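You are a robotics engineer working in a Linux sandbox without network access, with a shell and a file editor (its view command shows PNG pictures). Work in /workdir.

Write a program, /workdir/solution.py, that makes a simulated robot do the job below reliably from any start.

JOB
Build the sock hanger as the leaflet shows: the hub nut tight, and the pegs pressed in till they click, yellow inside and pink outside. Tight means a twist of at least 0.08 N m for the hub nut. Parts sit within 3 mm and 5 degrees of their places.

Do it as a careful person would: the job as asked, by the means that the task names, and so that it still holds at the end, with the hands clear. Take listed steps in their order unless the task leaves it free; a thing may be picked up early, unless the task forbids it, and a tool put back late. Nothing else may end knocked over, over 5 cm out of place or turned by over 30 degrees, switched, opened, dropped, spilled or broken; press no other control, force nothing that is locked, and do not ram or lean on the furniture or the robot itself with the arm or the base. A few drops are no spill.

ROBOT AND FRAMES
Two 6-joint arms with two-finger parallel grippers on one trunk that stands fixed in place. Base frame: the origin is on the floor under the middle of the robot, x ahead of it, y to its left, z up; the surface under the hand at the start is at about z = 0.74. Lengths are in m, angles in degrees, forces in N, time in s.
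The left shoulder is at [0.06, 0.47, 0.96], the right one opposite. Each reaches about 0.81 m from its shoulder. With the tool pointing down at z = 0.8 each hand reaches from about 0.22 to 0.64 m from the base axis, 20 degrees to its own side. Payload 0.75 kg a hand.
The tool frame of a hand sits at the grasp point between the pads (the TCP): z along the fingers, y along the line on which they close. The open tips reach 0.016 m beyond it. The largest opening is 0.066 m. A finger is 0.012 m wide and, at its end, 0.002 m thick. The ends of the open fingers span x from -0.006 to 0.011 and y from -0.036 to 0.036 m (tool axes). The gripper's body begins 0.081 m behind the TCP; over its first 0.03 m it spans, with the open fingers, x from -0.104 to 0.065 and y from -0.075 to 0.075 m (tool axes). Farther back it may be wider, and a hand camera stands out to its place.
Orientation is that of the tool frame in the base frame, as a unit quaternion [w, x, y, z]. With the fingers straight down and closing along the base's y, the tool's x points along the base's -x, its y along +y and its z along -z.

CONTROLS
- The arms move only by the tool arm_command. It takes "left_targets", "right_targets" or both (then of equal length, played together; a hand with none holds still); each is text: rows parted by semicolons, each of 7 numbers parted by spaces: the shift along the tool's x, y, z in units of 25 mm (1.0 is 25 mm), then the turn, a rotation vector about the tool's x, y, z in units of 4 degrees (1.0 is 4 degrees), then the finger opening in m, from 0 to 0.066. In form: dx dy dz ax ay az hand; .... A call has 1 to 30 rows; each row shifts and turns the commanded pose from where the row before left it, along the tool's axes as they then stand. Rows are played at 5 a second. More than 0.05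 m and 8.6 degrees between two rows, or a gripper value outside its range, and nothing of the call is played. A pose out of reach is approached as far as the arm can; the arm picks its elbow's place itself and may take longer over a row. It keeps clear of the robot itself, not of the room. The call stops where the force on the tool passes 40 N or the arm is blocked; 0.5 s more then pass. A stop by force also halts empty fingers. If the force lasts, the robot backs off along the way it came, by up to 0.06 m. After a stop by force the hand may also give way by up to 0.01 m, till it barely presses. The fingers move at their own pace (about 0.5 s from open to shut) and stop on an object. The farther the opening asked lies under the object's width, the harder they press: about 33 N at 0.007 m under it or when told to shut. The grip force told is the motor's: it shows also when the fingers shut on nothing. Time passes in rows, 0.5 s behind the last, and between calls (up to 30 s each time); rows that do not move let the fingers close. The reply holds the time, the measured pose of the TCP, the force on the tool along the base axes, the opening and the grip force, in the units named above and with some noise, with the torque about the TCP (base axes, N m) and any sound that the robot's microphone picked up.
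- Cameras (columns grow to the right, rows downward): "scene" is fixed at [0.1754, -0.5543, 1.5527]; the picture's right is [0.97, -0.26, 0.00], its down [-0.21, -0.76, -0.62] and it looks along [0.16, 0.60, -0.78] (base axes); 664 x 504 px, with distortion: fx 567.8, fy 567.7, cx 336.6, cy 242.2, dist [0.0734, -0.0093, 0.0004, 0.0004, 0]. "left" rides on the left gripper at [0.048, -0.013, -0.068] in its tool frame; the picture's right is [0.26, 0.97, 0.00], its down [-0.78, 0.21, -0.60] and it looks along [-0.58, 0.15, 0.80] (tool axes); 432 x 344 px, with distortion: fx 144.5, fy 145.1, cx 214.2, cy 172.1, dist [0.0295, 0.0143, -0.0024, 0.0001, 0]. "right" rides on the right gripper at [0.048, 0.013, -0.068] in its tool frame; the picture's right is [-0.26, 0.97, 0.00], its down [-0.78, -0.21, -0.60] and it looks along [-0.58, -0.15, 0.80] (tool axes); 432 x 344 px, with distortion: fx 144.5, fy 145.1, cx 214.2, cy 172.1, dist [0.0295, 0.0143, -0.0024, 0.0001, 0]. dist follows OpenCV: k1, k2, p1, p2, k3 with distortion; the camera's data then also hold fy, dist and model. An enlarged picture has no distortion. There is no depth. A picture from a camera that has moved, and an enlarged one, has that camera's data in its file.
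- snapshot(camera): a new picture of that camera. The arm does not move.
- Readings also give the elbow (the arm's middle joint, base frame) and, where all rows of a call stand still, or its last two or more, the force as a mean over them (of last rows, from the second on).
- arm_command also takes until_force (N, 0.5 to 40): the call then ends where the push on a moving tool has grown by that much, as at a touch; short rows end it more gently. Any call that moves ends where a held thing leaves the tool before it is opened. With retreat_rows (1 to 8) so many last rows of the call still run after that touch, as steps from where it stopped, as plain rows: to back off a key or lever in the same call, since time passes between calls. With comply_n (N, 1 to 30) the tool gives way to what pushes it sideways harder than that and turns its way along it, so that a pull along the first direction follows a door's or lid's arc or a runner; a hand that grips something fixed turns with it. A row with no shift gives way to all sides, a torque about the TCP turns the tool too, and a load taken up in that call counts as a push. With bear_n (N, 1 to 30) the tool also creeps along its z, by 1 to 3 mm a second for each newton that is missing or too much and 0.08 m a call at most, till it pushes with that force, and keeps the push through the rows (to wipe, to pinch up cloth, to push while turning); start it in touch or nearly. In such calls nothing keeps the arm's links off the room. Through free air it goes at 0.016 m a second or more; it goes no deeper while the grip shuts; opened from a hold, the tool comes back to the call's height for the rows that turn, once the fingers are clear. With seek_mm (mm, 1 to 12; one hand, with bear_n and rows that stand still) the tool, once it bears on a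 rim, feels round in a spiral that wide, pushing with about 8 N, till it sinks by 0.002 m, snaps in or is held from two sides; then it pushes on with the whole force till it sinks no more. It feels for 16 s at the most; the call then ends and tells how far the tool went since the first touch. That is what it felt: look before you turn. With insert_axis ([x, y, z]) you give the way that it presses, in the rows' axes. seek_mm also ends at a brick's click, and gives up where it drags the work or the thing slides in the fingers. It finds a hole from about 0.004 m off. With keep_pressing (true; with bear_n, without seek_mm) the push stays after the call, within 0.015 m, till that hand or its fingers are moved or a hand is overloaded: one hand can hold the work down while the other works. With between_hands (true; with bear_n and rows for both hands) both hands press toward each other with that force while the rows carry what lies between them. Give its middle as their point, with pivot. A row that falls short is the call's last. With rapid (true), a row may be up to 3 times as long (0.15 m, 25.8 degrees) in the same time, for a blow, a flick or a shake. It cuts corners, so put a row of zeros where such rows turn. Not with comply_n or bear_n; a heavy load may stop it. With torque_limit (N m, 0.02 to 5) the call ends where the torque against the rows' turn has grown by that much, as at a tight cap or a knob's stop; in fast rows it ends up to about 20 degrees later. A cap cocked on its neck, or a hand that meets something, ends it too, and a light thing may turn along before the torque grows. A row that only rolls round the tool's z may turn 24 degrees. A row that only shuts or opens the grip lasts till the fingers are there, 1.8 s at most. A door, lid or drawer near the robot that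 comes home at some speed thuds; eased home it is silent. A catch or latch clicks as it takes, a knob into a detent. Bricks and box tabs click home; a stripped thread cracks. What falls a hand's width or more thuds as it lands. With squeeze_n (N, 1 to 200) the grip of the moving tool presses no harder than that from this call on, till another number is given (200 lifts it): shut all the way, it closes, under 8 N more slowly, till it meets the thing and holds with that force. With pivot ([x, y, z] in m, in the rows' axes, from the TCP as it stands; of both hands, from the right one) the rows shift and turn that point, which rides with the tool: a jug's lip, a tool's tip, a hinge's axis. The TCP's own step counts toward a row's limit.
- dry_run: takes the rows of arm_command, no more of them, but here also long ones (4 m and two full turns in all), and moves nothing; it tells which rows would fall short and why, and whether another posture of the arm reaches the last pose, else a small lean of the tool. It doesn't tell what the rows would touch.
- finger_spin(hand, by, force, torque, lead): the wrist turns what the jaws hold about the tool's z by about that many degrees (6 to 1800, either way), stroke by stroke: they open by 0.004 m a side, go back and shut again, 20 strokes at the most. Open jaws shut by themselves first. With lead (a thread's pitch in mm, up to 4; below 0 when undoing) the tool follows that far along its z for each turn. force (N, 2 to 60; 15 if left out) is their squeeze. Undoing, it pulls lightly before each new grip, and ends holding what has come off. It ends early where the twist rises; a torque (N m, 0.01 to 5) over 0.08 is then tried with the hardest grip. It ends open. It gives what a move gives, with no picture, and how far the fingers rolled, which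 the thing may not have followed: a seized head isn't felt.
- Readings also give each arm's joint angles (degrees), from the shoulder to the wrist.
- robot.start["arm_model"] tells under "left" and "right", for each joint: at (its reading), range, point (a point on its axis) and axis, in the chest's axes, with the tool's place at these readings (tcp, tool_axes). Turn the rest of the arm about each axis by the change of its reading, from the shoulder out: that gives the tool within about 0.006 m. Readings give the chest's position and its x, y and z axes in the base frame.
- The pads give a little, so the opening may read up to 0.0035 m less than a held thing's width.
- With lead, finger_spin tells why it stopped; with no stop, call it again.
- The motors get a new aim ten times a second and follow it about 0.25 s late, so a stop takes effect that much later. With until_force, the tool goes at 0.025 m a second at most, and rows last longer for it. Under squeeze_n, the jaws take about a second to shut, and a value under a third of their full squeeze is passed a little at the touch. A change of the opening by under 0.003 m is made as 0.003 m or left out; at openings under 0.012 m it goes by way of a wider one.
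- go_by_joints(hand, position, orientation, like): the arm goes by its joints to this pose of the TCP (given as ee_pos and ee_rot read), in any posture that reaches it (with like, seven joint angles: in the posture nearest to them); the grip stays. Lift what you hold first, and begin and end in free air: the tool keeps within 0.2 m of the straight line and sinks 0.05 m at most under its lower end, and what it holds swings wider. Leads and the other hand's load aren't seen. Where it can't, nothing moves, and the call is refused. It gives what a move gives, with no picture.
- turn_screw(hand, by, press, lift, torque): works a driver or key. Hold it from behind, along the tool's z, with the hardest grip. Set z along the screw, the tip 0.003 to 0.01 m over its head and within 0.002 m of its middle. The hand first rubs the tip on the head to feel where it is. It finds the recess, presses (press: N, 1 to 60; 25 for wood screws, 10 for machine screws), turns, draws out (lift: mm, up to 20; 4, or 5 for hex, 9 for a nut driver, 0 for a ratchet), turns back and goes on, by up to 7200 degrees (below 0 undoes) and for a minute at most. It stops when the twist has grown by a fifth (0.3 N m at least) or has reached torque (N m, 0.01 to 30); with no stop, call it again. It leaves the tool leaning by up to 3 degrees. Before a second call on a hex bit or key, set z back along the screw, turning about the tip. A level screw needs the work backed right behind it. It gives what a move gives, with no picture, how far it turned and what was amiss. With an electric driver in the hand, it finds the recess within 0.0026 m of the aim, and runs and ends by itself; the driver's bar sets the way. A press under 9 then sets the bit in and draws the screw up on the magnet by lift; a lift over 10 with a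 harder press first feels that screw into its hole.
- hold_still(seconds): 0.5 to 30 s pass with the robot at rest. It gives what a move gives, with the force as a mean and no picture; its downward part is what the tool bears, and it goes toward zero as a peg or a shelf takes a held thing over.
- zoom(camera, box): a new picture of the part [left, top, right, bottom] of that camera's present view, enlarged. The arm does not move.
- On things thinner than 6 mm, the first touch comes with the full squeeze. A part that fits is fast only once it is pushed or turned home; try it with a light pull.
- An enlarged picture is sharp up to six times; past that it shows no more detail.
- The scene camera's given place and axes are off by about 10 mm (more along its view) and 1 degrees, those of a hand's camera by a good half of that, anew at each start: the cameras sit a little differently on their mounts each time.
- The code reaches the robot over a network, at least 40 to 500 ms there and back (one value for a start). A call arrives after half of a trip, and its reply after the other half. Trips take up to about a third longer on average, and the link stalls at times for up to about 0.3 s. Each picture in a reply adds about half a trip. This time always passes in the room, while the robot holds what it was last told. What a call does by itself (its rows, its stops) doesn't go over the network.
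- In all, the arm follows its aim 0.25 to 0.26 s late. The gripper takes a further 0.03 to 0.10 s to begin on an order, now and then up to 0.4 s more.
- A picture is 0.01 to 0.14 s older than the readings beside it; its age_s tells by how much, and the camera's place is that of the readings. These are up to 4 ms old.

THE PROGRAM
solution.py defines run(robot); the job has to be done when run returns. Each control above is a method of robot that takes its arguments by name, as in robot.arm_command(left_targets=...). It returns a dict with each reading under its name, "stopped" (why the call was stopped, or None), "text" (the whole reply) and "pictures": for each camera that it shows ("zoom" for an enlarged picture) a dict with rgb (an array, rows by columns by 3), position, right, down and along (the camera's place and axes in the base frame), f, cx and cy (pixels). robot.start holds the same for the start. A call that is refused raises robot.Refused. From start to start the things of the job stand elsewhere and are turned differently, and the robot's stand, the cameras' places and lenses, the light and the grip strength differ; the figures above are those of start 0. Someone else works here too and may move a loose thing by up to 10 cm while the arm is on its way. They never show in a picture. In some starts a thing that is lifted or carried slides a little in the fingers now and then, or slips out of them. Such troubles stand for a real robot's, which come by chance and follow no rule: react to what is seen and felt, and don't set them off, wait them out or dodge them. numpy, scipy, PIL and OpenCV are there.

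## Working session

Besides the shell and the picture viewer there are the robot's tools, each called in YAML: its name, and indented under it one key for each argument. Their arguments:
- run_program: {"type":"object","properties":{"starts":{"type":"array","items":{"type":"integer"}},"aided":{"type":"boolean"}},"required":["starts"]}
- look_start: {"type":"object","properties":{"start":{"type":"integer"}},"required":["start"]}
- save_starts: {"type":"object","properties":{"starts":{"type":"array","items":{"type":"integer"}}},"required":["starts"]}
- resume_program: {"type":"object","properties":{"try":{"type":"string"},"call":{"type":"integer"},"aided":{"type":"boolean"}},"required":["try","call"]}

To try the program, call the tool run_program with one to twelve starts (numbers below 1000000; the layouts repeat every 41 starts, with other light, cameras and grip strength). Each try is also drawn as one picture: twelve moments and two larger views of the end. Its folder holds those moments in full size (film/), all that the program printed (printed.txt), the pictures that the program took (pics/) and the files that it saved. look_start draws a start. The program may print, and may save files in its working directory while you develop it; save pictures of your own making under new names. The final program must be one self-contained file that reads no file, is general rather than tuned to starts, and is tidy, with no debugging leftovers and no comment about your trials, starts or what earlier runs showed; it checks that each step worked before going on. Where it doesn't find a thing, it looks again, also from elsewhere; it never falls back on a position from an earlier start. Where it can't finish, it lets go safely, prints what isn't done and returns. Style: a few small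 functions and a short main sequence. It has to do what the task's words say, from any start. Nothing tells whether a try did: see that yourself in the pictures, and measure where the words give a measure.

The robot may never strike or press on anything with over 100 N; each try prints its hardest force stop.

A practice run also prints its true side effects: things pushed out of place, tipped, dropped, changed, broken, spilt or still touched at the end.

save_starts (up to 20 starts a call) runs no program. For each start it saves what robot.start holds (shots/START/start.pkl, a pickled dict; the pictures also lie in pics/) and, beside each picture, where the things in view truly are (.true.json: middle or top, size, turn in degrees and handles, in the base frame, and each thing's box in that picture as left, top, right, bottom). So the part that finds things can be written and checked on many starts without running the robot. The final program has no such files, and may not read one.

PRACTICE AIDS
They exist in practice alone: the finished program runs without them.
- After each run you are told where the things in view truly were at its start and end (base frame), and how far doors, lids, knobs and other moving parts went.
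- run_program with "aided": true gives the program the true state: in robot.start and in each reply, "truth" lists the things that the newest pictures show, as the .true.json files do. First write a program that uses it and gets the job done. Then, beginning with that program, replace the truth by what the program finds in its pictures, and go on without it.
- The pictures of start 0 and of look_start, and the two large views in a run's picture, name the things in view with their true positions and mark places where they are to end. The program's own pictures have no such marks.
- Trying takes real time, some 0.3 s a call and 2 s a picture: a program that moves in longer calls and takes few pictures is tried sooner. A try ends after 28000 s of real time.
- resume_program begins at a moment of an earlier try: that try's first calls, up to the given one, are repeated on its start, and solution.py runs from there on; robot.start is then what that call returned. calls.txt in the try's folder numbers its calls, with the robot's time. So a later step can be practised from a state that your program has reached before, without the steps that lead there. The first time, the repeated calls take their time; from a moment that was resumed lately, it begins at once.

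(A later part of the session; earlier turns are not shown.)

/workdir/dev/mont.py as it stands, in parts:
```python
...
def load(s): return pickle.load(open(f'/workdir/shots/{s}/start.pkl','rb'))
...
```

```bash
cd /workdir; cat > dev/lay.py <<'E'
import json,glob,numpy as np
for s in range(40):
    T={}
    for f in glob.glob(f'/workdir/shots/{s}/pics/*.true.json'):
        for t in json.load(open(f))['things']:
            T[(t['name'],tuple(t['centre']))]=t
    hub=[t for t in T.values() if 'hub' in t['name'] and 'nut' not in t['name']]
    oth=[t for t in T.values() if 'peg' not in t['name'] and 'arm' not in t['name'] and t not in hub]
    arms=[t for t in T.values() if 'arm' in t['name']]
    pegs=np.array([t['centre'] for t in T.values() if 'peg' in t['name']])
    py=[t['yaw'] for t in T.values() if 'peg' in t['name']]
    print(s,[(t['centre'],t['yaw'],t['size']) for t in hub],[(t['name'],t['centre'],t['size']) for t in oth],len(pegs),pegs.mean(0).round(3) if len(pegs) else '',set(py))
    print('    ',[(t['centre'][0],t['centre'][1],t['yaw']) for t in arms])
E
python3 dev/lay.py
cat > solution.py <<'E'
import numpy as np, cv2, pickle
from scipy.spatial.transform import Rotation as Rot

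def quat(q): return Rot.from_quat([q[1],q[2],q[3],q[0]])
def proj(p,X):
    d=np.array(X)-p['position']
    z=d@p['along']
    return p['cx']+p['f']*(d@p['right'])/z,p['cy']+p['f']*(d@p['down'])/z
def rows(r,h,P,R,g,n):
    p0=np.array(r[h+'_ee_pos']);R0=quat(r[h+'_ee_rot'])
    rv=(R0.inv()*R).as_rotvec()/n
    out=[];Rc=R0
    for i in range(n):
        d=Rc.inv().apply((np.array(P)-p0)/n)/0.025
        out.append(' '.join('%.4f'%v for v in [*d,*(np.degrees(rv)/4),g]))
        Rc=Rc*Rot.from_rotvec(rv)
    return ';'.join(out)
def run(robot):
    r=robot.start
    D=quat([0,0,1,0])
    r=robot.arm_command(left_targets=rows(r,'left',[0.35,0.55,1.05],D,0.066,20),right_targets=rows(r,'right',[0.35,-0.6,1.05],D,0.066,20))
    print(r['text']); print(r.keys(), r['pictures'].keys())
    r=robot.snapshot(camera='scene')
    print(r['text']); print(r.keys())
    for b in BOX:
        r=robot.zoom(camera='scene',box=b)
        print(r['text'],{k:(v if k!='rgb' else v.shape) for k,v in r['pictures']['zoom'].items()})
BOX=[[420,20,664,320],[470,40,600,170],[540,80,664,200],[440,110,570,240],[500,190,640,310],[365,195,465,280],[275,255,365,325],[280,310,470,490],[290,400,400,490],[250,150,360,270]]
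E
```

```text
0 [([0.399, -0.007, 0.755], -135.0, [0.086, 0.181, 0.032])] [] 9 [ 0.34  -0.253  0.783] {34.0}
     [(0.194, 0.218, -106.0), (0.273, 0.178, -109.0), (0.382, 0.314, 51.0), (0.5, 0.187, 89.0), (0.502, 0.341, 91.0), (0.386, 0.158, -2.0)]
1 [([0.404, -0.094, 0.755], -64.0, [0.086, 0.181, 0.032])] [] 9 [ 0.334 -0.373  0.783] {9.0}
     [(0.255, 0.285, -135.0), (0.476, 0.35, -103.0), (0.361, 0.224, -63.0), (0.487, 0.232, 175.0), (0.612, 0.291, -126.0), (0.425, 0.045, 154.0)]
2 [([0.406, 0.101, 0.755], -62.0, [0.086, 0.181, 0.032])] [] 9 [ 0.437 -0.177  0.783] {5.0}
     [(0.307, 0.436, -72.0), (0.317, 0.255, 163.0), (0.408, 0.38, -76.0), (0.543, 0.231, -12.0), (0.486, 0.501, 91.0), (0.513, 0.351, -85.0)]
3 [([0.442, 0.088, 0.755], -95.0, [0.086, 0.181, 0.032])] [] 9 [ 0.287 -0.235  0.783] {-29.0}
     [(0.255, 0.071, 141.0), (0.57, 0.387, -19.0), (0.42, 0.401, -74.0), (0.307, 0.311, -38.0), (0.268, 0.471, 75.0), (0.445, 0.247, -31.0)]
4 [([0.341, -0.03, 0.755], -156.0, [0.086, 0.181, 0.032])] [] 9 [ 0.374 -0.273  0.783] {26.0}
     [(0.407, 0.246, -26.0), (0.31, 0.243, -99.0), (0.328, 0.15, -3.0), (0.5, 0.081, 140.0), (0.397, 0.405, -61.0), (0.612, 0.429, 86.0)]
5 [([0.498, 0.059, 0.755], 0.0, [0.086, 0.181, 0.032])] [] 9 [ 0.403 -0.169  0.783] {-4.0}
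     [(0.334, 0.56, 99.0), (0.379, 0.394, -86.0), (0.466, 0.476, -82.0), (0.552, 0.242, 171.0), (0.55, 0.365, 50.0), (0.596, 0.544, 168.0)]
6 [([0.509, -0.018, 0.755], 104.0, [0.086, 0.181, 0.032])] [] 9 [ 0.518 -0.363  0.783] {-10.0}
     [(0.306, 0.075, -107.0), (0.684, 0.316, -73.0), (0.584, 0.15, -40.0), (0.337, 0.302, -81.0), (0.515, 0.286, -69.0), (0.429, 0.314, -97.0)]
7 [([0.349, 0.025, 0.755], -60.0, [0.086, 0.181, 0.032])] [] 9 [ 0.431 -0.238  0.783] {-22.0}
     [(0.347, 0.213, 134.0), (0.254, 0.353, -77.0), (0.318, 0.463, 76.0), (0.484, 0.385, 92.0), (0.43, 0.45, -74.0), (0.563, 0.318, -108.0)]
8 [([0.451, -0.013, 0.755], 67.0, [0.086, 0.181, 0.032])] [] 9 [ 0.36  -0.339  0.783] {11.0}
     [(0.232, 0.121, -106.0), (0.366, 0.36, 86.0), (0.425, 0.221, -10.0), (0.429, 0.338, -102.0), (0.538, 0.281, -113.0), (0.428, 0.134, 149.0)]
9 [([0.456, 0.097, 0.755], -97.0, [0.086, 0.181, 0.032])] [] 9 [ 0.356 -0.218  0.783] {-32.0}
     [(0.219, 0.415, -71.0), (0.406, 0.207, 18.0), (0.272, 0.138, 102.0), (0.347, 0.395, -42.0), (0.487, 0.269, -5.0), (0.549, 0.403, 87.0)]
10 [([0.41, 0.077, 0.755], 52.0, [0.086, 0.181, 0.032])] [] 9 [ 0.518 -0.224  0.783] {-32.0}
     [(0.331, 0.405, -80.0), (0.399, 0.376, -85.0), (0.47, 0.434, -80.0), (0.616, 0.15, 2.0), (0.531, 0.277, 108.0), (0.584, 0.438, 18.0)]
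11 [([0.377, 0.13, 0.755], -90.0, [0.086, 0.181, 0.032])] [] 9 [ 0.329 -0.159  0.783] {11.0}
     [(0.228, 0.336, -141.0), (0.617, 0.368, 10.0), (0.353, 0.513, 119.0), (0.301, 0.224, 164.0), (0.49, 0.283, -94.0), (0.415, 0.332, -88.0)]
12 [([0.452, -0.094, 0.755], -98.0, [0.086, 0.181, 0.032])] [] 9 [ 0.295 -0.3    0.783] {28.0}
     [(0.353, 0.181, -98.0), (0.229, 0.228, -69.0), (0.414, 0.298, -87.0), (0.506, 0.094, 16.0), (0.553, 0.285, 120.0), (0.469, 0.214, 99.0)]
13 [([0.603, 0.143, 0.755], 177.0, [0.086, 0.181, 0.032])] [] 9 [ 0.488 -0.225  0.783] {31.0}
     [(0.476, 0.135, -13.0), (0.371, 0.377, -82.0), (0.579, 0.362, -139.0), (0.33, 0.146, -85.0), (0.479, 0.445, 76.0), (0.416, 0.244, -7.0)]
14 [([0.437, -0.045, 0.755], 179.0, [0.086, 0.181, 0.032])] [] 9 [ 0.287 -0.279  0.783] {-11.0}
     [(0.286, 0.308, -102.0), (0.347, 0.357, -103.0), (0.497, 0.137, -112.0), (0.447, 0.315, -86.0), (0.54, 0.325, 118.0), (0.313, 0.043, 134.0)]
15 [([0.557, 0.249, 0.755], -90.0, [0.086, 0.181, 0.032])] [] 9 [ 0.393 -0.224  0.783] {17.0}
     [(0.266, 0.372, -79.0), (0.319, 0.498, -169.0), (0.417, 0.14, -36.0), (0.324, 0.372, -98.0), (0.458, 0.465, 132.0), (0.527, 0.364, -20.0)]
16 [([0.494, 0.154, 0.755], -13.0, [0.086, 0.181, 0.032])] [] 9 [ 0.36  -0.231  0.783] {28.0}
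     [(0.23, 0.358, -106.0), (0.309, 0.311, -85.0), (0.432, 0.396, 10.0), (0.513, 0.315, -26.0), (0.6, 0.45, -16.0), (0.321, 0.147, -113.0)]
17 [([0.345, -0.115, 0.755], 112.0, [0.086, 0.181, 0.032])] [] 9 [ 0.365 -0.372  0.783] {-13.0}
     [(0.359, 0.368, -129.0), (0.486, 0.099, -87.0), (0.324, 0.099, 170.0), (0.659, 0.299, -113.0), (0.572, 0.262, -88.0), (0.455, 0.342, 72.0)]
18 [([0.458, -0.005, 0.755], 164.0, [0.086, 0.181, 0.032])] [] 9 [ 0.433 -0.255  0.783] {26.0}
     [(0.281, 0.357, -83.0), (0.298, 0.212, -66.0), (0.549, 0.446, -7.0), (0.463, 0.187, -114.0), (0.714, 0.305, -62.0), (0.382, 0.368, -140.0)]
19 [([0.525, -0.047, 0.755], 36.0, [0.086, 0.181, 0.032])] [] 9 [ 0.342 -0.3    0.783] {-21.0}
     [(0.348, 0.027, 174.0), (0.51, 0.246, 21.0), (0.431, 0.366, 163.0), (0.602, 0.36, -95.0), (0.344, 0.155, 17.0), (0.488, 0.134, -1.0)]
20 [([0.323, 0.008, 0.755], -82.0, [0.086, 0.181, 0.032])] [] 9 [ 0.348 -0.218  0.783] {11.0}
     [(0.234, 0.406, -120.0), (0.573, 0.177, -94.0), (0.337, 0.46, -107.0), (0.505, 0.29, -96.0), (0.308, 0.141, -159.0), (0.5, 0.473, 142.0)]
21 [([0.354, -0.039, 0.755], 82.0, [0.086, 0.181, 0.032])] [] 9 [ 0.375 -0.285  0.783] {-1.0}
     [(0.292, 0.163, -80.0), (0.364, 0.31, -95.0), (0.517, 0.243, 46.0), (0.423, 0.145, -172.0), (0.646, 0.262, -120.0), (0.456, 0.086, -13.0)]
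22 [([0.47, 0.016, 0.755], -88.0, [0.086, 0.181, 0.032])] [] 9 [ 0.473 -0.288  0.783] {26.0}
     [(0.326, 0.364, -110.0), (0.356, 0.211, -85.0), (0.428, 0.37, -89.0), (0.435, 0.208, -85.0), (0.648, 0.448, -88.0), (0.569, 0.35, -104.0)]
23 [([0.551, 0.022, 0.755], -127.0, [0.086, 0.181, 0.032])] [] 9 [ 0.405 -0.214  0.783] {34.0}
     [(0.322, 0.249, -77.0), (0.412, 0.24, -93.0), (0.591, 0.331, 45.0), (0.492, 0.353, 78.0), (0.371, 0.045, -63.0), (0.602, 0.14, 175.0)]
24 [([0.262, -0.071, 0.755], -158.0, [0.086, 0.181, 0.032])] [] 10 [ 0.326 -0.373  0.783] {-26.0}
     [(0.235, 0.102, 136.0), (0.549, 0.295, -49.0), (0.321, 0.288, -110.0), (0.208, 0.294, 55.0), (0.401, 0.267, -74.0)]
25 [([0.607, 0.241, 0.755], -17.0, [0.086, 0.181, 0.032])] [] 9 [ 0.476 -0.194  0.783] {18.0}
     [(0.334, 0.437, -87.0), (0.45, 0.542, -48.0), (0.668, 0.445, 71.0), (0.5, 0.252, -98.0), (0.412, 0.335, -79.0), (0.576, 0.424, 110.0)]
26 [([0.577, 0.15, 0.755], 18.0, [0.086, 0.181, 0.032])] [] 9 [ 0.372 -0.004  0.783] {-4.0}
     [(0.32, 0.532, -102.0), (0.586, 0.498, 170.0), (0.354, 0.209, -63.0), (0.465, 0.252, -98.0), (0.346, 0.358, 158.0), (0.544, 0.395, -143.0)]
27 [([0.452, 0.118, 0.755], -101.0, [0.086, 0.181, 0.032])] [] 10 [ 0.483 -0.112  0.783] {-9.0}
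     [(0.295, 0.524, 84.0), (0.423, 0.27, -102.0), (0.609, 0.46, -107.0), (0.351, 0.395, -85.0), (0.259, 0.209, -36.0)]
28 [([0.387, 0.072, 0.755], 116.0, [0.086, 0.181, 0.032])] [] 9 [ 0.352 -0.212  0.783] {-8.0}
     [(0.297, 0.379, 63.0), (0.404, 0.428, -67.0), (0.385, 0.251, -159.0), (0.534, 0.261, -30.0), (0.635, 0.372, -100.0), (0.437, 0.545, -2.0)]
29 [([0.647, -0.064, 0.755], 5.0, [0.086, 0.181, 0.032])] [] 9 [ 0.379 -0.27   0.783] {4.0}
     [(0.347, 0.331, -123.0), (0.611, 0.182, -71.0), (0.515, -0.015, 12.0), (0.711, 0.318, -53.0), (0.564, 0.345, 81.0), (0.437, 0.096, -38.0)]
30 [([0.359, 0.007, 0.755], -10.0, [0.086, 0.181, 0.032])] [] 9 [ 0.273 -0.243  0.783] {6.0}
     [(0.343, 0.46, 82.0), (0.21, 0.375, -79.0), (0.278, 0.399, -84.0), (0.473, 0.491, -13.0), (0.475, 0.322, -109.0), (0.3, 0.177, 28.0)]
31 [([0.563, 0.011, 0.755], -94.0, [0.086, 0.181, 0.032])] [] 9 [ 0.422 -0.251  0.783] {-5.0}
     [(0.449, 0.221, -125.0), (0.42, 0.365, 119.0), (0.63, 0.398, -35.0), (0.487, 0.363, -94.0), (0.647, 0.202, -96.0), (0.569, 0.176, -74.0)]
32 [([0.642, -0.188, 0.755], -67.0, [0.086, 0.181, 0.032])] [] 9 [ 0.282 -0.188  0.783] {-14.0}
     [(0.251, 0.303, -71.0), (0.401, 0.374, 27.0), (0.505, 0.397, 104.0), (0.48, 0.23, 177.0), (0.311, 0.26, -90.0), (0.352, 0.501, 99.0)]
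33 [([0.338, 0.209, 0.755], -84.0, [0.086, 0.181, 0.032])] [] 9 [ 0.309 -0.106  0.783] {-27.0}
     [(0.261, 0.348, 6.0), (0.255, 0.439, -46.0), (0.449, 0.332, -177.0), (0.352, 0.512, -106.0), (0.417, 0.506, -85.0), (0.584, 0.494, -177.0)]
34 [([0.435, 0.167, 0.755], -27.0, [0.086, 0.181, 0.032])] [] 9 [ 0.284 -0.232  0.783] {-15.0}
     [(0.269, 0.125, -33.0), (0.543, 0.299, -89.0), (0.289, 0.472, 102.0), (0.359, 0.432, 92.0), (0.451, 0.337, -144.0), (0.223, 0.235, -152.0)]
35 [([0.439, 0.037, 0.755], -108.0, [0.086, 0.181, 0.032])] [] 9 [ 0.271 -0.187  0.783] {4.0}
     [(0.232, 0.315, -93.0), (0.311, 0.374, 67.0), (0.446, 0.191, 35.0), (0.565, 0.205, -115.0), (0.245, 0.153, 112.0), (0.459, 0.336, 59.0)]
36 [([0.388, 0.018, 0.755], 54.0, [0.086, 0.181, 0.032])] [] 9 [ 0.368 -0.265  0.783] {-23.0}
     [(0.39, 0.363, -85.0), (0.413, 0.228, 23.0), (0.597, 0.334, -97.0), (0.304, 0.316, 87.0), (0.492, 0.349, -10.0), (0.547, 0.17, 75.0)]
37 [([0.473, -0.077, 0.755], 46.0, [0.086, 0.181, 0.032])] [] 9 [ 0.274 -0.335  0.783] {-4.0}
     [(0.238, 0.266, -85.0), (0.295, 0.138, -104.0), (0.375, 0.106, 100.0), (0.375, 0.323, -82.0), (0.505, 0.148, 87.0), (0.529, 0.294, -40.0)]
38 [([0.539, -0.12, 0.755], 21.0, [0.086, 0.181, 0.032])] [] 9 [ 0.318 -0.307  0.783] {-6.0}
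     [(0.45, 0.074, 12.0), (0.4, 0.149, -174.0), (0.437, 0.348, -130.0), (0.536, 0.426, -113.0), (0.533, 0.255, -166.0), (0.69, 0.331, -79.0)]
39 [([0.509, 0.151, 0.755], -23.0, [0.086, 0.181, 0.032])] [] 9 [ 0.356 -0.224  0.783] {31.0}
     [(0.248, 0.401, -84.0), (0.295, 0.411, -86.0), (0.342, 0.166, 102.0), (0.455, 0.334, -99.0), (0.349, 0.509, 78.0), (0.524, 0.385, -103.0)]
```

run_program:
  starts: [16]
  aided: true

```text
start 16: the program ran to its end; ended at 12 s after 12 calls; force stops 0; side effects: none; picture: runs/004_start16/film.png
truly, at the start (base frame, m): hanger hub middle [0.494, 0.154, 0.755], turned -13.0 degrees; hanger arm middle [0.23, 0.358, 0.748], turned -106.0 degrees; hanger arm middle [0.309, 0.311, 0.748], turned -85.0 degrees; hanger arm middle [0.432, 0.396, 0.748], turned 10.0 degrees; hanger arm middle [0.513, 0.315, 0.748], turned -26.0 degrees; hanger arm middle [0.6, 0.45, 0.748], turned -16.0 degrees; hanger arm middle [0.321, 0.147, 0.748], turned -113.0 degrees; yellow hanger peg middle [0.4, -0.175, 0.783], turned 28.0 degrees; pink hanger peg middle [0.443, -0.256, 0.783], turned 28.0 degrees; yellow hanger peg middle [0.312, -0.222, 0.783], turned 28.0 degrees; pink hanger peg middle [0.355, -0.303, 0.783], turned 28.0 degrees; yellow hanger peg middle [0.333, -0.263, 0.783], turned 28.0 degrees; pink hanger peg middle [0.334, -0.158, 0.783], turned 28.0 degrees; yellow hanger peg middle [0.378, -0.239, 0.783], turned 28.0 degrees; pink hanger peg middle [0.399, -0.28, 0.783], turned 28.0 degrees; yellow hanger peg middle [0.29, -0.181, 0.783], turned 28.0 degrees
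truly, at the end (base frame, m): hanger hub middle [0.494, 0.154, 0.755], turned -13.0 degrees; hanger arm middle [0.23, 0.358, 0.748], turned -106.0 degrees; hanger arm middle [0.309, 0.311, 0.748], turned -85.0 degrees; hanger arm middle [0.432, 0.396, 0.748], turned 10.0 degrees; hanger arm middle [0.513, 0.315, 0.748], turned -26.0 degrees; hanger arm middle [0.6, 0.45, 0.748], turned -16.0 degrees; hanger arm middle [0.321, 0.147, 0.748], turned -113.0 degrees; yellow hanger peg middle [0.4, -0.175, 0.783], turned 28.0 degrees; pink hanger peg middle [0.443, -0.256, 0.783], turned 28.0 degrees; yellow hanger peg middle [0.312, -0.222, 0.783], turned 28.0 degrees; pink hanger peg middle [0.355, -0.303, 0.783], turned 28.0 degrees; yellow hanger peg middle [0.333, -0.263, 0.783], turned 28.0 degrees; pink hanger peg middle [0.334, -0.158, 0.783], turned 28.0 degrees; yellow hanger peg middle [0.378, -0.239, 0.783], turned 28.0 degrees; pink hanger peg middle [0.399, -0.28, 0.783], turned 28.0 degrees; yellow hanger peg middle [0.29, -0.181, 0.783], turned 28.0 degrees
': 782.9, 'age_s': 0.054, 'rgb': (504, 664, 3)}
4.25 times; it has an f, cx and cy of its own {'position': array([ 0.2982, -0.711 ,  1.3739]), 'right': array([ 0.9988, -0.0483,  0.    ]), 'down': array([-0.0286, -0.5913, -0.806 ]), 'along': array([ 0.0389,  0.805 , -0.592 ]), 'f': 2506.0, 'cx': -775.4, 'cy': 680.3, 'age_s': 0.03, 'rgb': (504, 664, 3)}
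3.90 times; it has an f, cx and cy of its own {'position': array([ 0.2982, -0.711 ,  1.3739]), 'right': array([ 0.9988, -0.0483,  0.    ]), 'down': array([-0.0286, -0.5913, -0.806 ]), 'along': array([ 0.0389,  0.805 , -0.592 ]), 'f': 2300.1, 'cx': -318.7, 'cy': 513.0, 'age_s': 0.033, 'rgb': (504, 664, 3)}
4.23 times; it has an f, cx and cy of its own {'position': array([ 0.2982, -0.711 ,  1.3739]), 'right': array([ 0.9988, -0.0483,  0.    ]), 'down': array([-0.0286, -0.5913, -0.806 ]), 'along': array([ 0.0389,  0.805 , -0.592 ]), 'f': 2493.9, 'cx': -641.4, 'cy': 219.4, 'age_s': 0.029, 'rgb': (504, 664, 3)}
5.93 times; it has an f, cx and cy of its own {'position': array([ 0.2982, -0.711 ,  1.3739]), 'right': array([ 0.9988, -0.0483,  0.    ]), 'down': array([-0.0286, -0.5913, -0.806 ]), 'along': array([ 0.0389,  0.805 , -0.592 ]), 'f': 3499.2, 'cx': -132.2, 'cy': 279.9, 'age_s': 0.048, 'rgb': (504, 664, 3)}
7.21 times; it has an f, cx and cy of its own {'position': array([ 0.2982, -0.711 ,  1.3739]), 'right': array([ 0.9988, -0.0483,  0.    ]), 'down': array([-0.0286, -0.5913, -0.806 ]), 'along': array([ 0.0389,  0.805 , -0.592 ]), 'f': 4253.4, 'cx': 451.6, 'cy': -92.2, 'age_s': 0.031, 'rgb': (504, 664, 3)}
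2.85 times; it has an f, cx and cy of its own {'position': array([ 0.2982, -0.711 ,  1.3739]), 'right': array([ 0.9988, -0.0483,  0.    ]), 'down': array([-0.0286, -0.5913, -0.806 ]), 'along': array([ 0.0389,  0.805 , -0.592 ]), 'f': 1678.0, 'cx': 223.4, 'cy': -192.0, 'age_s': 0.044, 'rgb': (504, 664, 3)}
5.74 times; it has an f, cx and cy of its own {'position': array([ 0.2982, -0.711 ,  1.3739]), 'right': array([ 0.9988, -0.0483,  0.    ]), 'down': array([-0.0286, -0.5913, -0.806 ]), 'along': array([ 0.0389,  0.805 , -0.592 ]), 'f': 3384.4, 'cx': 284.2, 'cy': -900.2, 'age_s': 0.05, 'rgb': (504, 664, 3)}
4.21 times; it has an f, cx and cy of its own {'position': array([ 0.2982, -0.711 ,  1.3739]), 'right': array([ 0.9988, -0.0483,  0.    ]), 'down': array([-0.0286, -0.5913, -0.806 ]), 'along': array([ 0.0389,  0.805 , -0.592 ]), 'f': 2480.2, 'cx': 464.5, 'cy': 387.2, 'age_s': 0.022, 'rgb': (504, 664, 3)}
```

```bash
cd /workdir/runs/004_start16; ls . pics; head -60 printed.txt; cat calls.txt | cut -c1-200; python3 -c "
import cv2,glob,numpy as np
f=sorted(glob.glob('pics/*zoom*.png'));print(f)
im=[cv2.imread(x) for x in f]
cv2.imwrite('/workdir/dev/a.png',np.vstack([np.hstack(im[1:3]),np.hstack(im[3:5])]))
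cv2.imwrite('/workdir/dev/b.png',np.vstack([np.hstack(im[5:7]),np.hstack(im[8:10])]))
"
```

```text
.:
calls.txt
film
film.png
pics
printed.txt
solution.py

pics:
000_left.json
000_left.png
000_right.json
000_right.png
000_scene.json
000_scene.png
002_scene.json
002_scene.png
003_zoom.json
003_zoom.png
004_zoom.json
004_zoom.png
005_zoom.json
005_zoom.png
006_zoom.json
006_zoom.png
007_zoom.json
007_zoom.png
008_zoom.json
008_zoom.png
009_zoom.json
009_zoom.png
010_zoom.json
010_zoom.png
012_zoom.json
012_zoom.png
013_zoom.json
013_zoom.png
clock: 4.8
left_ee_pos: [0.3447, 0.5474, 1.0454]
left_ee_rot: [-0.006, 0.0, 1.0, -0.01]
left_contact_force: [-3.8, -1.3, -1.9]
left_ft_torque: [-0.02, 0.08, 0.05]
left_finger_gap: 0.0661
left_finger_force: 0.0
left_joint angles: [-15.8, -11.4, 0.0, 105.3, 0.9, 87.1, -15.9]
left_elbow: [0.0592, 0.4698, 1.2659]
right_ee_pos: [0.3478, -0.5977, 1.0448]
right_ee_rot: [-0.002, 0.002, 1.0, 0.01]
right_contact_force: [-3.9, 2.2, -2.8]
right_ft_torque: [-0.07, -0.07, -0.08]
right_finger_gap: 0.0661
right_finger_force: 0.2
right_joint angles: [-24.5, -7.8, 0.0, 101.8, 0.9, 86.7, -24.4]
right_elbow: [0.0761, -0.477, 1.2651]
left joints allow a turn about the tool's z of: [150.0, -190.0]
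right joints allow a turn about the tool's z of: [200.0, -150.0]
chest position: [0.0002, -0.0, 0.9599]
chest axes: [[1.0, 0.0, 0.0], [0.0, 1.0, 0.0], [0.0, 0.0, 1.0]]
dict_keys(['stopped', 'text', 'clock', 'left_ee_pos', 'left_ee_rot', 'left_contact_force', 'left_ft_torque', 'left_finger_gap', 'left_finger_force', 'left_joint angles', 'left_elbow', 'right_ee_pos', 'right_ee_rot', 'right_contact_force', 'right_ft_torque', 'right_finger_gap', 'right_finger_force', 'right_joint angles', 'right_elbow', "left joints allow a turn about the tool's z of", "right joints allow a turn about the tool's z of", 'chest position', 'chest axes', 'truth', 'pictures']) dict_keys([])
taken
dict_keys(['stopped', 'text', 'taken', 'truth', 'pictures'])
1.70 times; it has an f, cx and cy of its own {'position': array([ 0.2982, -0.711 ,  1.3739]), 'right': array([ 0.9988, -0.0483,  0.    ]), 'down': array([-0.0286, -0.5913, -0.806 ]), 'along': array([ 0.0389,  0.805 , -0.592 ]), 'f': 1000.1, 'cx': 82.8, 'cy': 372.7, 'age_s': 0.025, 'rgb': (504, 664, 3)}
3.92 times; it has an f, cx and cy of its own {'position': array([ 0.2982, -0.711 ,  1.3739]), 'right': array([ 0.9988, -0.0483,  0.    ]), 'down': array([-0.0286, -0.5913, -0.806 ]), 'along': array([ 0.0389,  0.805 , -0.592 ]), 'f': 2308.9, 'cx': -434.2, 'cy': 782.9, 'age_s': 0.054, 'rgb': (504, 664, 3)}
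4.25 times; it has an f, cx and cy of its own {'position': array([ 0.2982, -0.711 ,  1.3739]), 'right': array([ 0.9988, -0.0483,  0.    ]), 'down': array([-0.0286, -0.5913, -0.806 ]), 'along': array([ 0.0389,  0.805 , -0.592 ]), 'f': 2506.0, 'cx': -775.4, 'cy': 680.3, 'age_s': 0.03, 'rgb': (504, 664, 3)}
3.90 times; it has an f, cx and cy of its own {'position': array([ 0.2982, -0.711 ,  1.3739]), 'right': array([ 0.9988, -0.0483,  0.    ]), 'down': array([-0.0286, -0.5913, -0.806 ]), 'along': array([ 0.0389,  0.805 , -0.592 ]), 'f': 2300.1, 'cx': -318.7, 'cy': 513.0, 'age_s': 0.033, 'rgb': (504, 664, 3)}
4.23 times; it has an f, cx and cy of its own {'position': array([ 0.2982, -0.711 ,  1.3739]), 'right': array([ 0.9988, -0.0483,  0.    ]), 'down': array([-0.0286, -0.5913, -0.806 ]), 'along': array([ 0.0389,  0.805 , -0.592 ]), 'f': 2493.9, 'cx': -641.4, 'cy': 219.4, 'age_s': 0.029, 'rgb': (504, 664, 3)}
5.93 times; it has an f, cx and cy of its own {'position': array([ 0.2982, -0.711 ,  1.3739]), 'right': array([ 0.9988, -0.0483,  0.    ]), 'down': array([-0.0286, -0.5913, -0.806 ]), 'along': array([ 0.0389,  0.805 , -0.592 ]), 'f': 3499.2, 'cx': -132.2, 'cy': 279.9, 'age_s': 0.048, 'rgb': (504, 664, 3)}
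7.21 times; it has an f, cx and cy of its own {'position': array([ 0.2982, -0.711 ,  1.3739]), 'right': array([ 0.9988, -0.0483,  0.    ]), 'down': array([-0.0286, -0.5913, -0.806 ]), 'along': array([ 0.0389,  0.805 , -0.592 ]), 'f': 4253.4, 'cx': 451.6, 'cy': -92.2, 'age_s': 0.031, 'rgb': (504, 664, 3)}
2.85 times; it has an f, cx and cy of its own {'position': array([ 0.2982, -0.711 ,  1.3739]), 'right': array([ 0.9988, -0.0483,  0.    ]), 'down': array([-0.0286, -0.5913, -0.806 ]), 'along': array([ 0.0389,  0.805 , -0.592 ]), 'f': 1678.0, 'cx': 223.4, 'cy': -192.0, 'age_s': 0.044, 'rgb': (504, 664, 3)}
5.74 times; it has an f, cx and cy of its own {'position': array([ 0.2982, -0.711 ,  1.3739]), 'right': array([ 0.9988, -0.0483,  0.    ]), 'down': array([-0.0286, -0.5913, -0.806 ]), 'along': array([ 0.0389,  0.805 , -0.592 ]), 'f': 3384.4, 'cx': 284.2, 'cy': -900.2, 'age_s': 0.05, 'rgb': (504, 664, 3)}
4.21 times; it has an f, cx and cy of its own {'position': array([ 0.2982, -0.711 ,  1.3739]), 'right': array([ 0.9988, -0.0483,  0.    ]), 'down': array([-0.0286, -0.5913, -0.806 ]), 'along': array([ 0.0389,  0.805 , -0.592 ]), 'f': 2480.2, 'cx': 464.5, 'cy': 387.2, 'age_s': 0.022, 'rgb': (504, 664, 3)}
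1 4.8 s arm_command
2 5.2 s snapshot
3 5.8 s zoom
4 6.4 s zoom
5 7.0 s zoom
6 7.7 s zoom
7 8.3 s zoom
8 8.9 s zoom
9 9.6 s zoom
10 10.2 s zoom
11 10.8 s zoom
12 11.5 s zoom
['pics/003_zoom.png', 'pics/004_zoom.png', 'pics/005_zoom.png', 'pics/006_zoom.png', 'pics/007_zoom.png', 'pics/008_zoom.png', 'pics/009_zoom.png', 'pics/010_zoom.png', 'pics/012_zoom.png', 'pics/013_zoom.png']
```

View /workdir/dev/a.png

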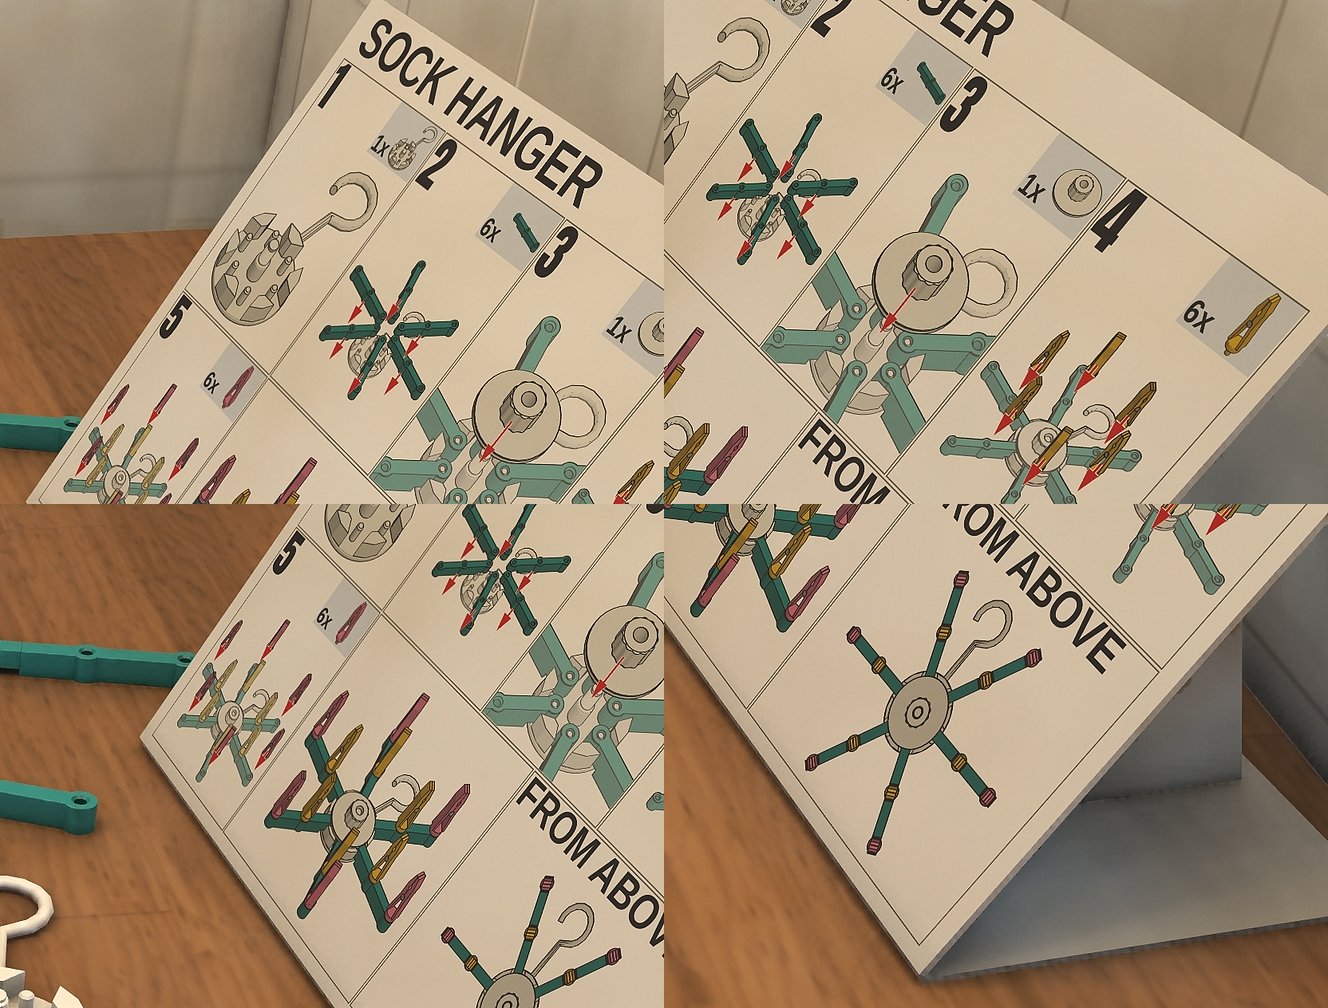

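View /workdir/dev/b.png

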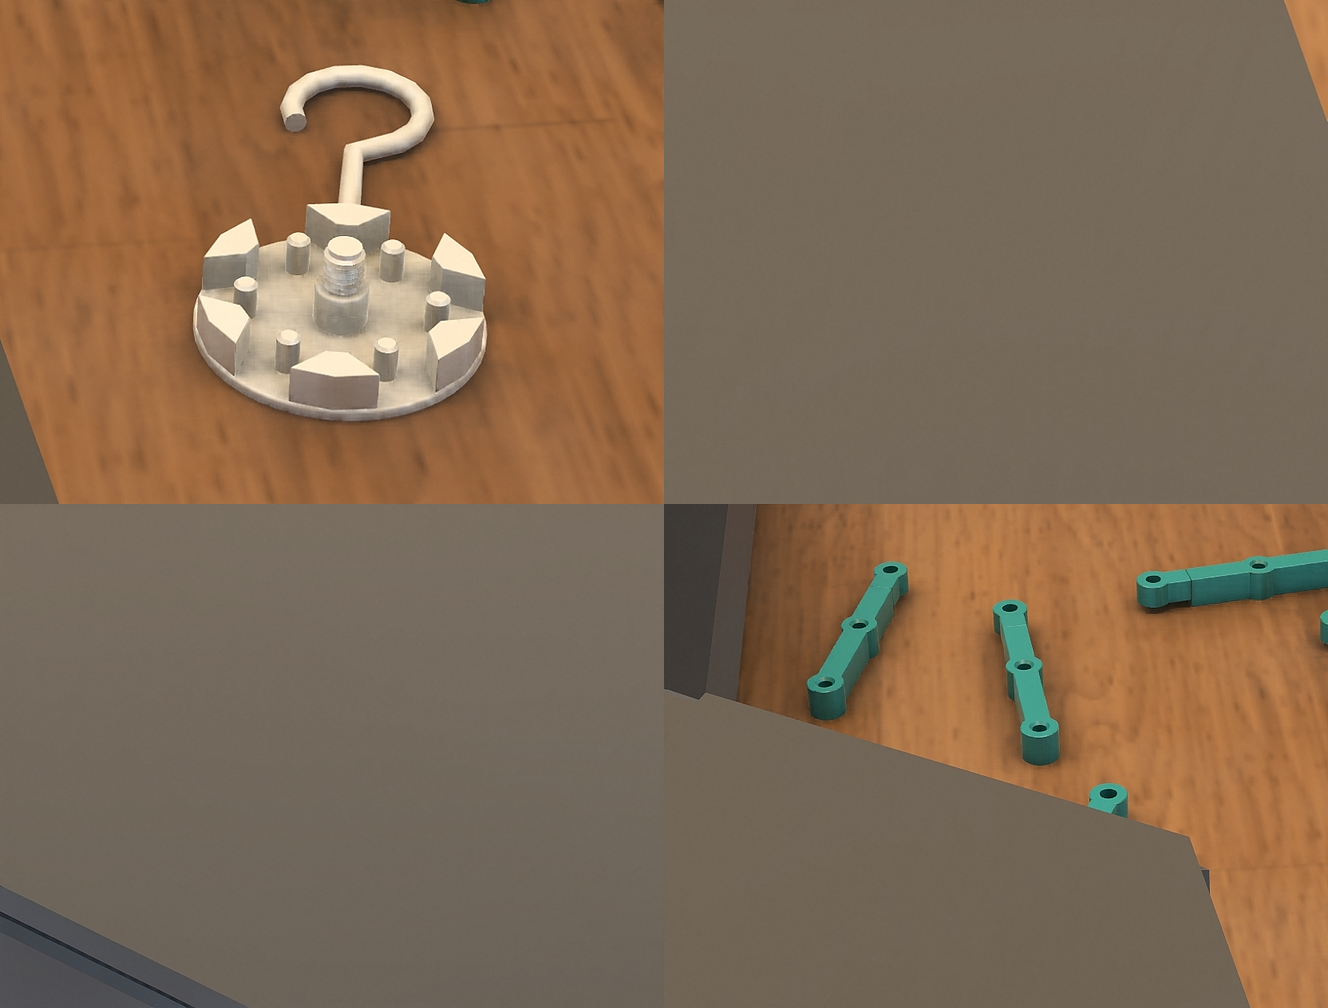

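```bash
cd /workdir; cat > dev/lib0.py <<'E'
import numpy as np, cv2, pickle, time
from scipy.spatial.transform import Rotation as Rot
np.set_printoptions(precision=4,suppress=True,linewidth=200)
def quat(q): return Rot.from_quat([q[1],q[2],q[3],q[0]])
DOWN=quat([0,0,1,0])
def down(yaw): # tool x points along yaw
    return Rot.from_euler('z',yaw-180,degrees=True)*DOWN
def proj(p,X):
    d=np.array(X)-p['position']
    z=d@p['along']
    return p['cx']+p['f']*(d@p['right'])/z,p['cy']+p['f']*(d@p['down'])/z
class B:
    def __init__(s,robot):
        s.robot=robot; s.r=robot.start; s.g={'left':.066,'right':.066}; s.log=[]; s.k=0
    def pose(s,h): return np.array(s.r[h+'_ee_pos']),quat(s.r[h+'_ee_rot'])
    def cmd(s,h,rows,**kw):
        txt=';'.join(' '.join('%.4f'%v for v in r) for r in rows)
        s.r=s.robot.arm_command(**{h+'_targets':txt},**kw)
        s.log.append((h,rows,{k:v for k,v in s.r.items() if k not in('pictures',)}))
        if s.r['stopped']: print('STOP',s.r['stopped'])
        return s.r
    def rel(s,h,d,rv=(0,0,0),n=1,**kw):
        p0,R0=s.pose(h); rv=np.array(rv,float)/n; Rc=R0; out=[]
        for i in range(n):
            out.append([*(Rc.inv().apply(np.array(d,float)/n)/.025),*(np.degrees(rv)/4),s.g[h]]); Rc=Rc*Rot.from_rotvec(rv)
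        return s.cmd(h,out,**kw)
    def go(s,h,P,R,step=.025,it=1,**kw):
        for _ in range(it):
            p0,R0=s.pose(h); rv=(R0.inv()*R).as_rotvec(); d=np.array(P)-p0
            n=int(min(30,max(1,np.ceil(np.linalg.norm(d)/step),np.ceil(np.degrees(np.linalg.norm(rv))/7))))
            s.rel(h,d,rv,n,**kw)
        return s.r
    def show(s,h,tag=''):
        r=s.r; print(tag,r['clock'],r[h+'_ee_pos'],r[h+'_ee_rot'],'F',r[h+'_contact_force'],'T',r[h+'_ft_torque'],'gap',r[h+'_finger_gap'],r[h+'_finger_force'],r[h+'_joint angles'])
    def snap(s,c):
        r=s.robot.snapshot(camera=c); return r['pictures'][c]
    def zoom(s,c,box):
        return s.robot.zoom(camera=c,box=[int(round(v)) for v in box])['pictures']['zoom']
    def zoomat(s,c,p,X,half):
        u,v=proj(p,X); H,W=p['rgb'].shape[:2]; hx=half; hy=half*H/W
        u=np.clip(u,hx,W-hx); v=np.clip(v,hy,H-hy)
        return s.zoom(c,[u-hx,v-hy,u+hx,v+hy])
E
cat > dev/e1.py <<'E'
def run(robot):
    b=B(robot); h='left'
    b.go(h,[0.36,0.16,0.90],down(180)); b.show(h,'go')
    for i in range(3): b.rel(h,[0,0,0]); b.show(h,'zero')
    for ax in range(3):
        for sg,n in ((1,8),(-1,14),(1,6)):
            for i in range(n):
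                d=np.zeros(3); d[ax]=sg*.001
                b.rel(h,d); b.show(h,f'ax{ax} {sg}')
    hub=np.array([0.483,0.108,0.75])
    b.go(h,hub+[-0.0,0,0.08],down(180),it=2); b.show(h,'hub')
    p=b.snap(h); print({k:v for k,v in p.items() if k!='rgb'})
    b.zoomat(h,p,hub,80)
    b.go(h,hub+[-0.0,0,0.045],down(180),it=2); b.show(h,'hub')
    p=b.snap(h); 
    b.zoomat(h,p,hub,100)
    b.go(h,hub+[-0.0,0,0.1],down(180),it=1)
    b.go(h,[0.321,0.147,0.85],down(-113),it=1)
    b.go(h,[0.321,0.147,0.79],down(-113),it=2);b.show(h,'arm')
    p=b.snap(h); 
    b.zoomat(h,p,[0.321,0.147,0.756],120)
    b.go(h,[0.321,0.25,0.95],down(180),it=1)
    h='right'
    b.go(h,[0.312,-0.222,0.95],down(208),it=1)
    b.go(h,[0.312,-0.222,0.86],down(208),it=2);b.show(h,'peg')
    p=b.snap(h); 
    b.zoomat(h,p,[0.312,-0.222,0.79],60)
    b.go(h,[0.312,-0.222,0.86],down(118),it=2);b.show(h,'peg')
    p=b.snap(h); 
    b.zoomat(h,p,[0.312,-0.222,0.79],60)
    pickle.dump(b.log,open('log.pkl','wb'))
E
cat dev/lib0.py dev/e1.py > solution.py
```

```text
(no output)
```

run_program:
  starts: [16]

```text
start 16: the program ran to its end; ended at 132 s after 112 calls; force stops 0; side effects: none; picture: runs/005_start16/film.png
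truly, at the start (base frame, m): hanger hub middle [0.494, 0.154, 0.755], turned -13.0 degrees; hanger arm middle [0.23, 0.358, 0.748], turned -106.0 degrees; hanger arm middle [0.309, 0.311, 0.748], turned -85.0 degrees; hanger arm middle [0.432, 0.396, 0.748], turned 10.0 degrees; hanger arm middle [0.513, 0.315, 0.748], turned -26.0 degrees; hanger arm middle [0.6, 0.45, 0.748], turned -16.0 degrees; hanger arm middle [0.321, 0.147, 0.748], turned -113.0 degrees; yellow hanger peg middle [0.4, -0.175, 0.783], turned 28.0 degrees; pink hanger peg middle [0.443, -0.256, 0.783], turned 28.0 degrees; yellow hanger peg middle [0.312, -0.222, 0.783], turned 28.0 degrees; pink hanger peg middle [0.355, -0.303, 0.783], turned 28.0 degrees; yellow hanger peg middle [0.333, -0.263, 0.783], turned 28.0 degrees; pink hanger peg middle [0.334, -0.158, 0.783], turned 28.0 degrees; yellow hanger peg middle [0.378, -0.239, 0.783], turned 28.0 degrees; pink hanger peg middle [0.399, -0.28, 0.783], turned 28.0 degrees; yellow hanger peg middle [0.29, -0.181, 0.783], turned 28.0 degrees
truly, at the end (base frame, m): hanger hub middle [0.494, 0.154, 0.755], turned -13.0 degrees; hanger arm middle [0.23, 0.358, 0.748], turned -106.0 degrees; hanger arm middle [0.309, 0.311, 0.748], turned -85.0 degrees; hanger arm middle [0.432, 0.396, 0.748], turned 10.0 degrees; hanger arm middle [0.513, 0.315, 0.748], turned -26.0 degrees; hanger arm middle [0.6, 0.45, 0.748], turned -16.0 degrees; hanger arm middle [0.321, 0.147, 0.748], turned -113.0 degrees; yellow hanger peg middle [0.4, -0.175, 0.783], turned 28.0 degrees; pink hanger peg middle [0.443, -0.256, 0.783], turned 28.0 degrees; yellow hanger peg middle [0.312, -0.222, 0.783], turned 28.0 degrees; pink hanger peg middle [0.355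, -0.303, 0.783], turned 28.0 degrees; yellow hanger peg middle [0.333, -0.263, 0.783], turned 28.0 degrees; pink hanger peg middle [0.334, -0.158, 0.783], turned 28.0 degrees; yellow hanger peg middle [0.378, -0.239, 0.783], turned 28.0 degrees; pink hanger peg middle [0.399, -0.28, 0.783], turned 28.0 degrees; yellow hanger peg middle [0.29, -0.181, 0.783], turned 28.0 degrees
, 0.07, 0.1] gap 0.0661 0.0 [46.1, 20.0, 0.0, 94.1, 0.3, 65.8, 46.0]
ax2 -1 92.4 [0.3603, 0.1572, 0.899] [0.001, -0.002, 1.0, -0.004] F [1.4, -1.7, 1.6] T [0.04, 0.07, 0.05] gap 0.0661 0.0 [46.0, 20.0, 0.0, 94.1, 0.3, 65.6, 46.0]
ax2 -1 93.4 [0.3603, 0.1573, 0.8984] [0.001, -0.002, 1.0, -0.005] F [0.7, -1.0, 2.7] T [0.05, 0.06, 0.0] gap 0.0661 0.1 [46.0, 20.0, 0.0, 94.3, 0.3, 65.3, 46.0]
ax2 1 94.6 [0.3602, 0.1574, 0.8982] [0.001, -0.002, 1.0, -0.005] F [0.0, -0.7, 0.9] T [-0.06, -0.03, 0.06] gap 0.0661 0.0 [46.0, 20.0, 0.0, 94.3, 0.3, 65.3, 46.0]
ax2 1 95.7 [0.3596, 0.158, 0.8979] [-0.001, -0.002, 1.0, -0.003] F [-2.2, 1.2, 0.5] T [-0.06, -0.05, 0.0] gap 0.0661 0.0 [46.0, 20.0, 0.0, 94.3, 0.3, 65.5, 46.0]
ax2 1 96.8 [0.3593, 0.1582, 0.8978] [-0.001, -0.002, 1.0, -0.003] F [-0.3, -0.9, -0.1] T [-0.04, -0.05, 0.05] gap 0.0661 0.1 [46.0, 20.1, 0.0, 94.3, 0.3, 65.6, 46.0]
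ax2 1 98.0 [0.359, 0.1587, 0.898] [-0.003, -0.002, 1.0, -0.001] F [-1.6, 0.3, 0.5] T [-0.08, -0.06, 0.05] gap 0.0661 0.1 [46.0, 20.1, 0.0, 94.3, 0.3, 65.7, 46.0]
ax2 1 99.1 [0.3587, 0.1591, 0.898] [-0.003, -0.002, 1.0, 0.0] F [-1.4, 1.0, -1.2] T [-0.04, -0.02, 0.03] gap 0.0661 0.0 [46.0, 20.1, 0.0, 94.3, 0.3, 65.9, 46.0]
ax2 1 100.2 [0.358, 0.1599, 0.8977] [-0.005, -0.002, 1.0, 0.002] F [-1.9, 2.5, -0.3] T [0.01, -0.09, 0.04] gap 0.0661 0.0 [46.0, 20.1, 0.0, 94.3, 0.3, 66.2, 46.0]
hub 103.6 [0.4835, 0.1076, 0.8307] [0.0, 0.001, 1.0, -0.002] F [-6.6, 5.1, 0.3] T [0.07, 0.05, 0.04] gap 0.0661 0.0 [40.5, 49.8, 0.0, 55.3, 0.2, 74.9, 40.4]
{'position': array([0.4354, 0.0952, 0.8988]), 'right': array([-0.2543,  0.9671, -0.0029]), 'down': array([0.7772, 0.2061, 0.5946]), 'along': array([ 0.5757,  0.149 , -0.804 ]), 'f': 144.5, 'cx': 214.2, 'cy': 172.1, 'fy': 145.1, 'dist': array([ 0.0295,  0.0143, -0.0024,  0.0001,  0.    ]), 'model': 'radial', 'age_s': 0.044}
hub 107.3 [0.4829, 0.1098, 0.7905] [-0.001, 0.001, 1.0, 0.003] F [2.8, -3.3, 1.0] T [-0.01, 0.09, -0.04] gap 0.0661 0.0 [40.5, 52.8, 0.0, 57.5, -0.2, 70.1, 40.4]
arm 115.7 [0.3198, 0.145, 0.7893] [-0.001, -0.55, 0.835, 0.0] F [0.6, -1.4, 2.2] T [0.06, 0.02, 0.04] gap 0.0661 0.1 [51.3, 28.9, 0.0, 104.2, 0.2, 47.0, 117.8]
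peg 124.4 [0.3125, -0.2217, 0.8592] [0.002, -0.244, 0.97, 0.002] F [1.1, 1.1, 2.0] T [-0.08, 0.09, -0.06] gap 0.0661 0.1 [44.5, 11.1, 0.0, 116.7, 0.1, 51.9, 16.2]
peg 130.4 [0.3096, -0.2223, 0.8576] [0.0, 0.514, 0.858, -0.003] F [0.6, -0.7, -0.5] T [-0.06, 0.04, 0.12] gap 0.0661 0.0 [44.8, 11.3, 0.0, 116.9, -0.1, 52.2, 106.6]
```

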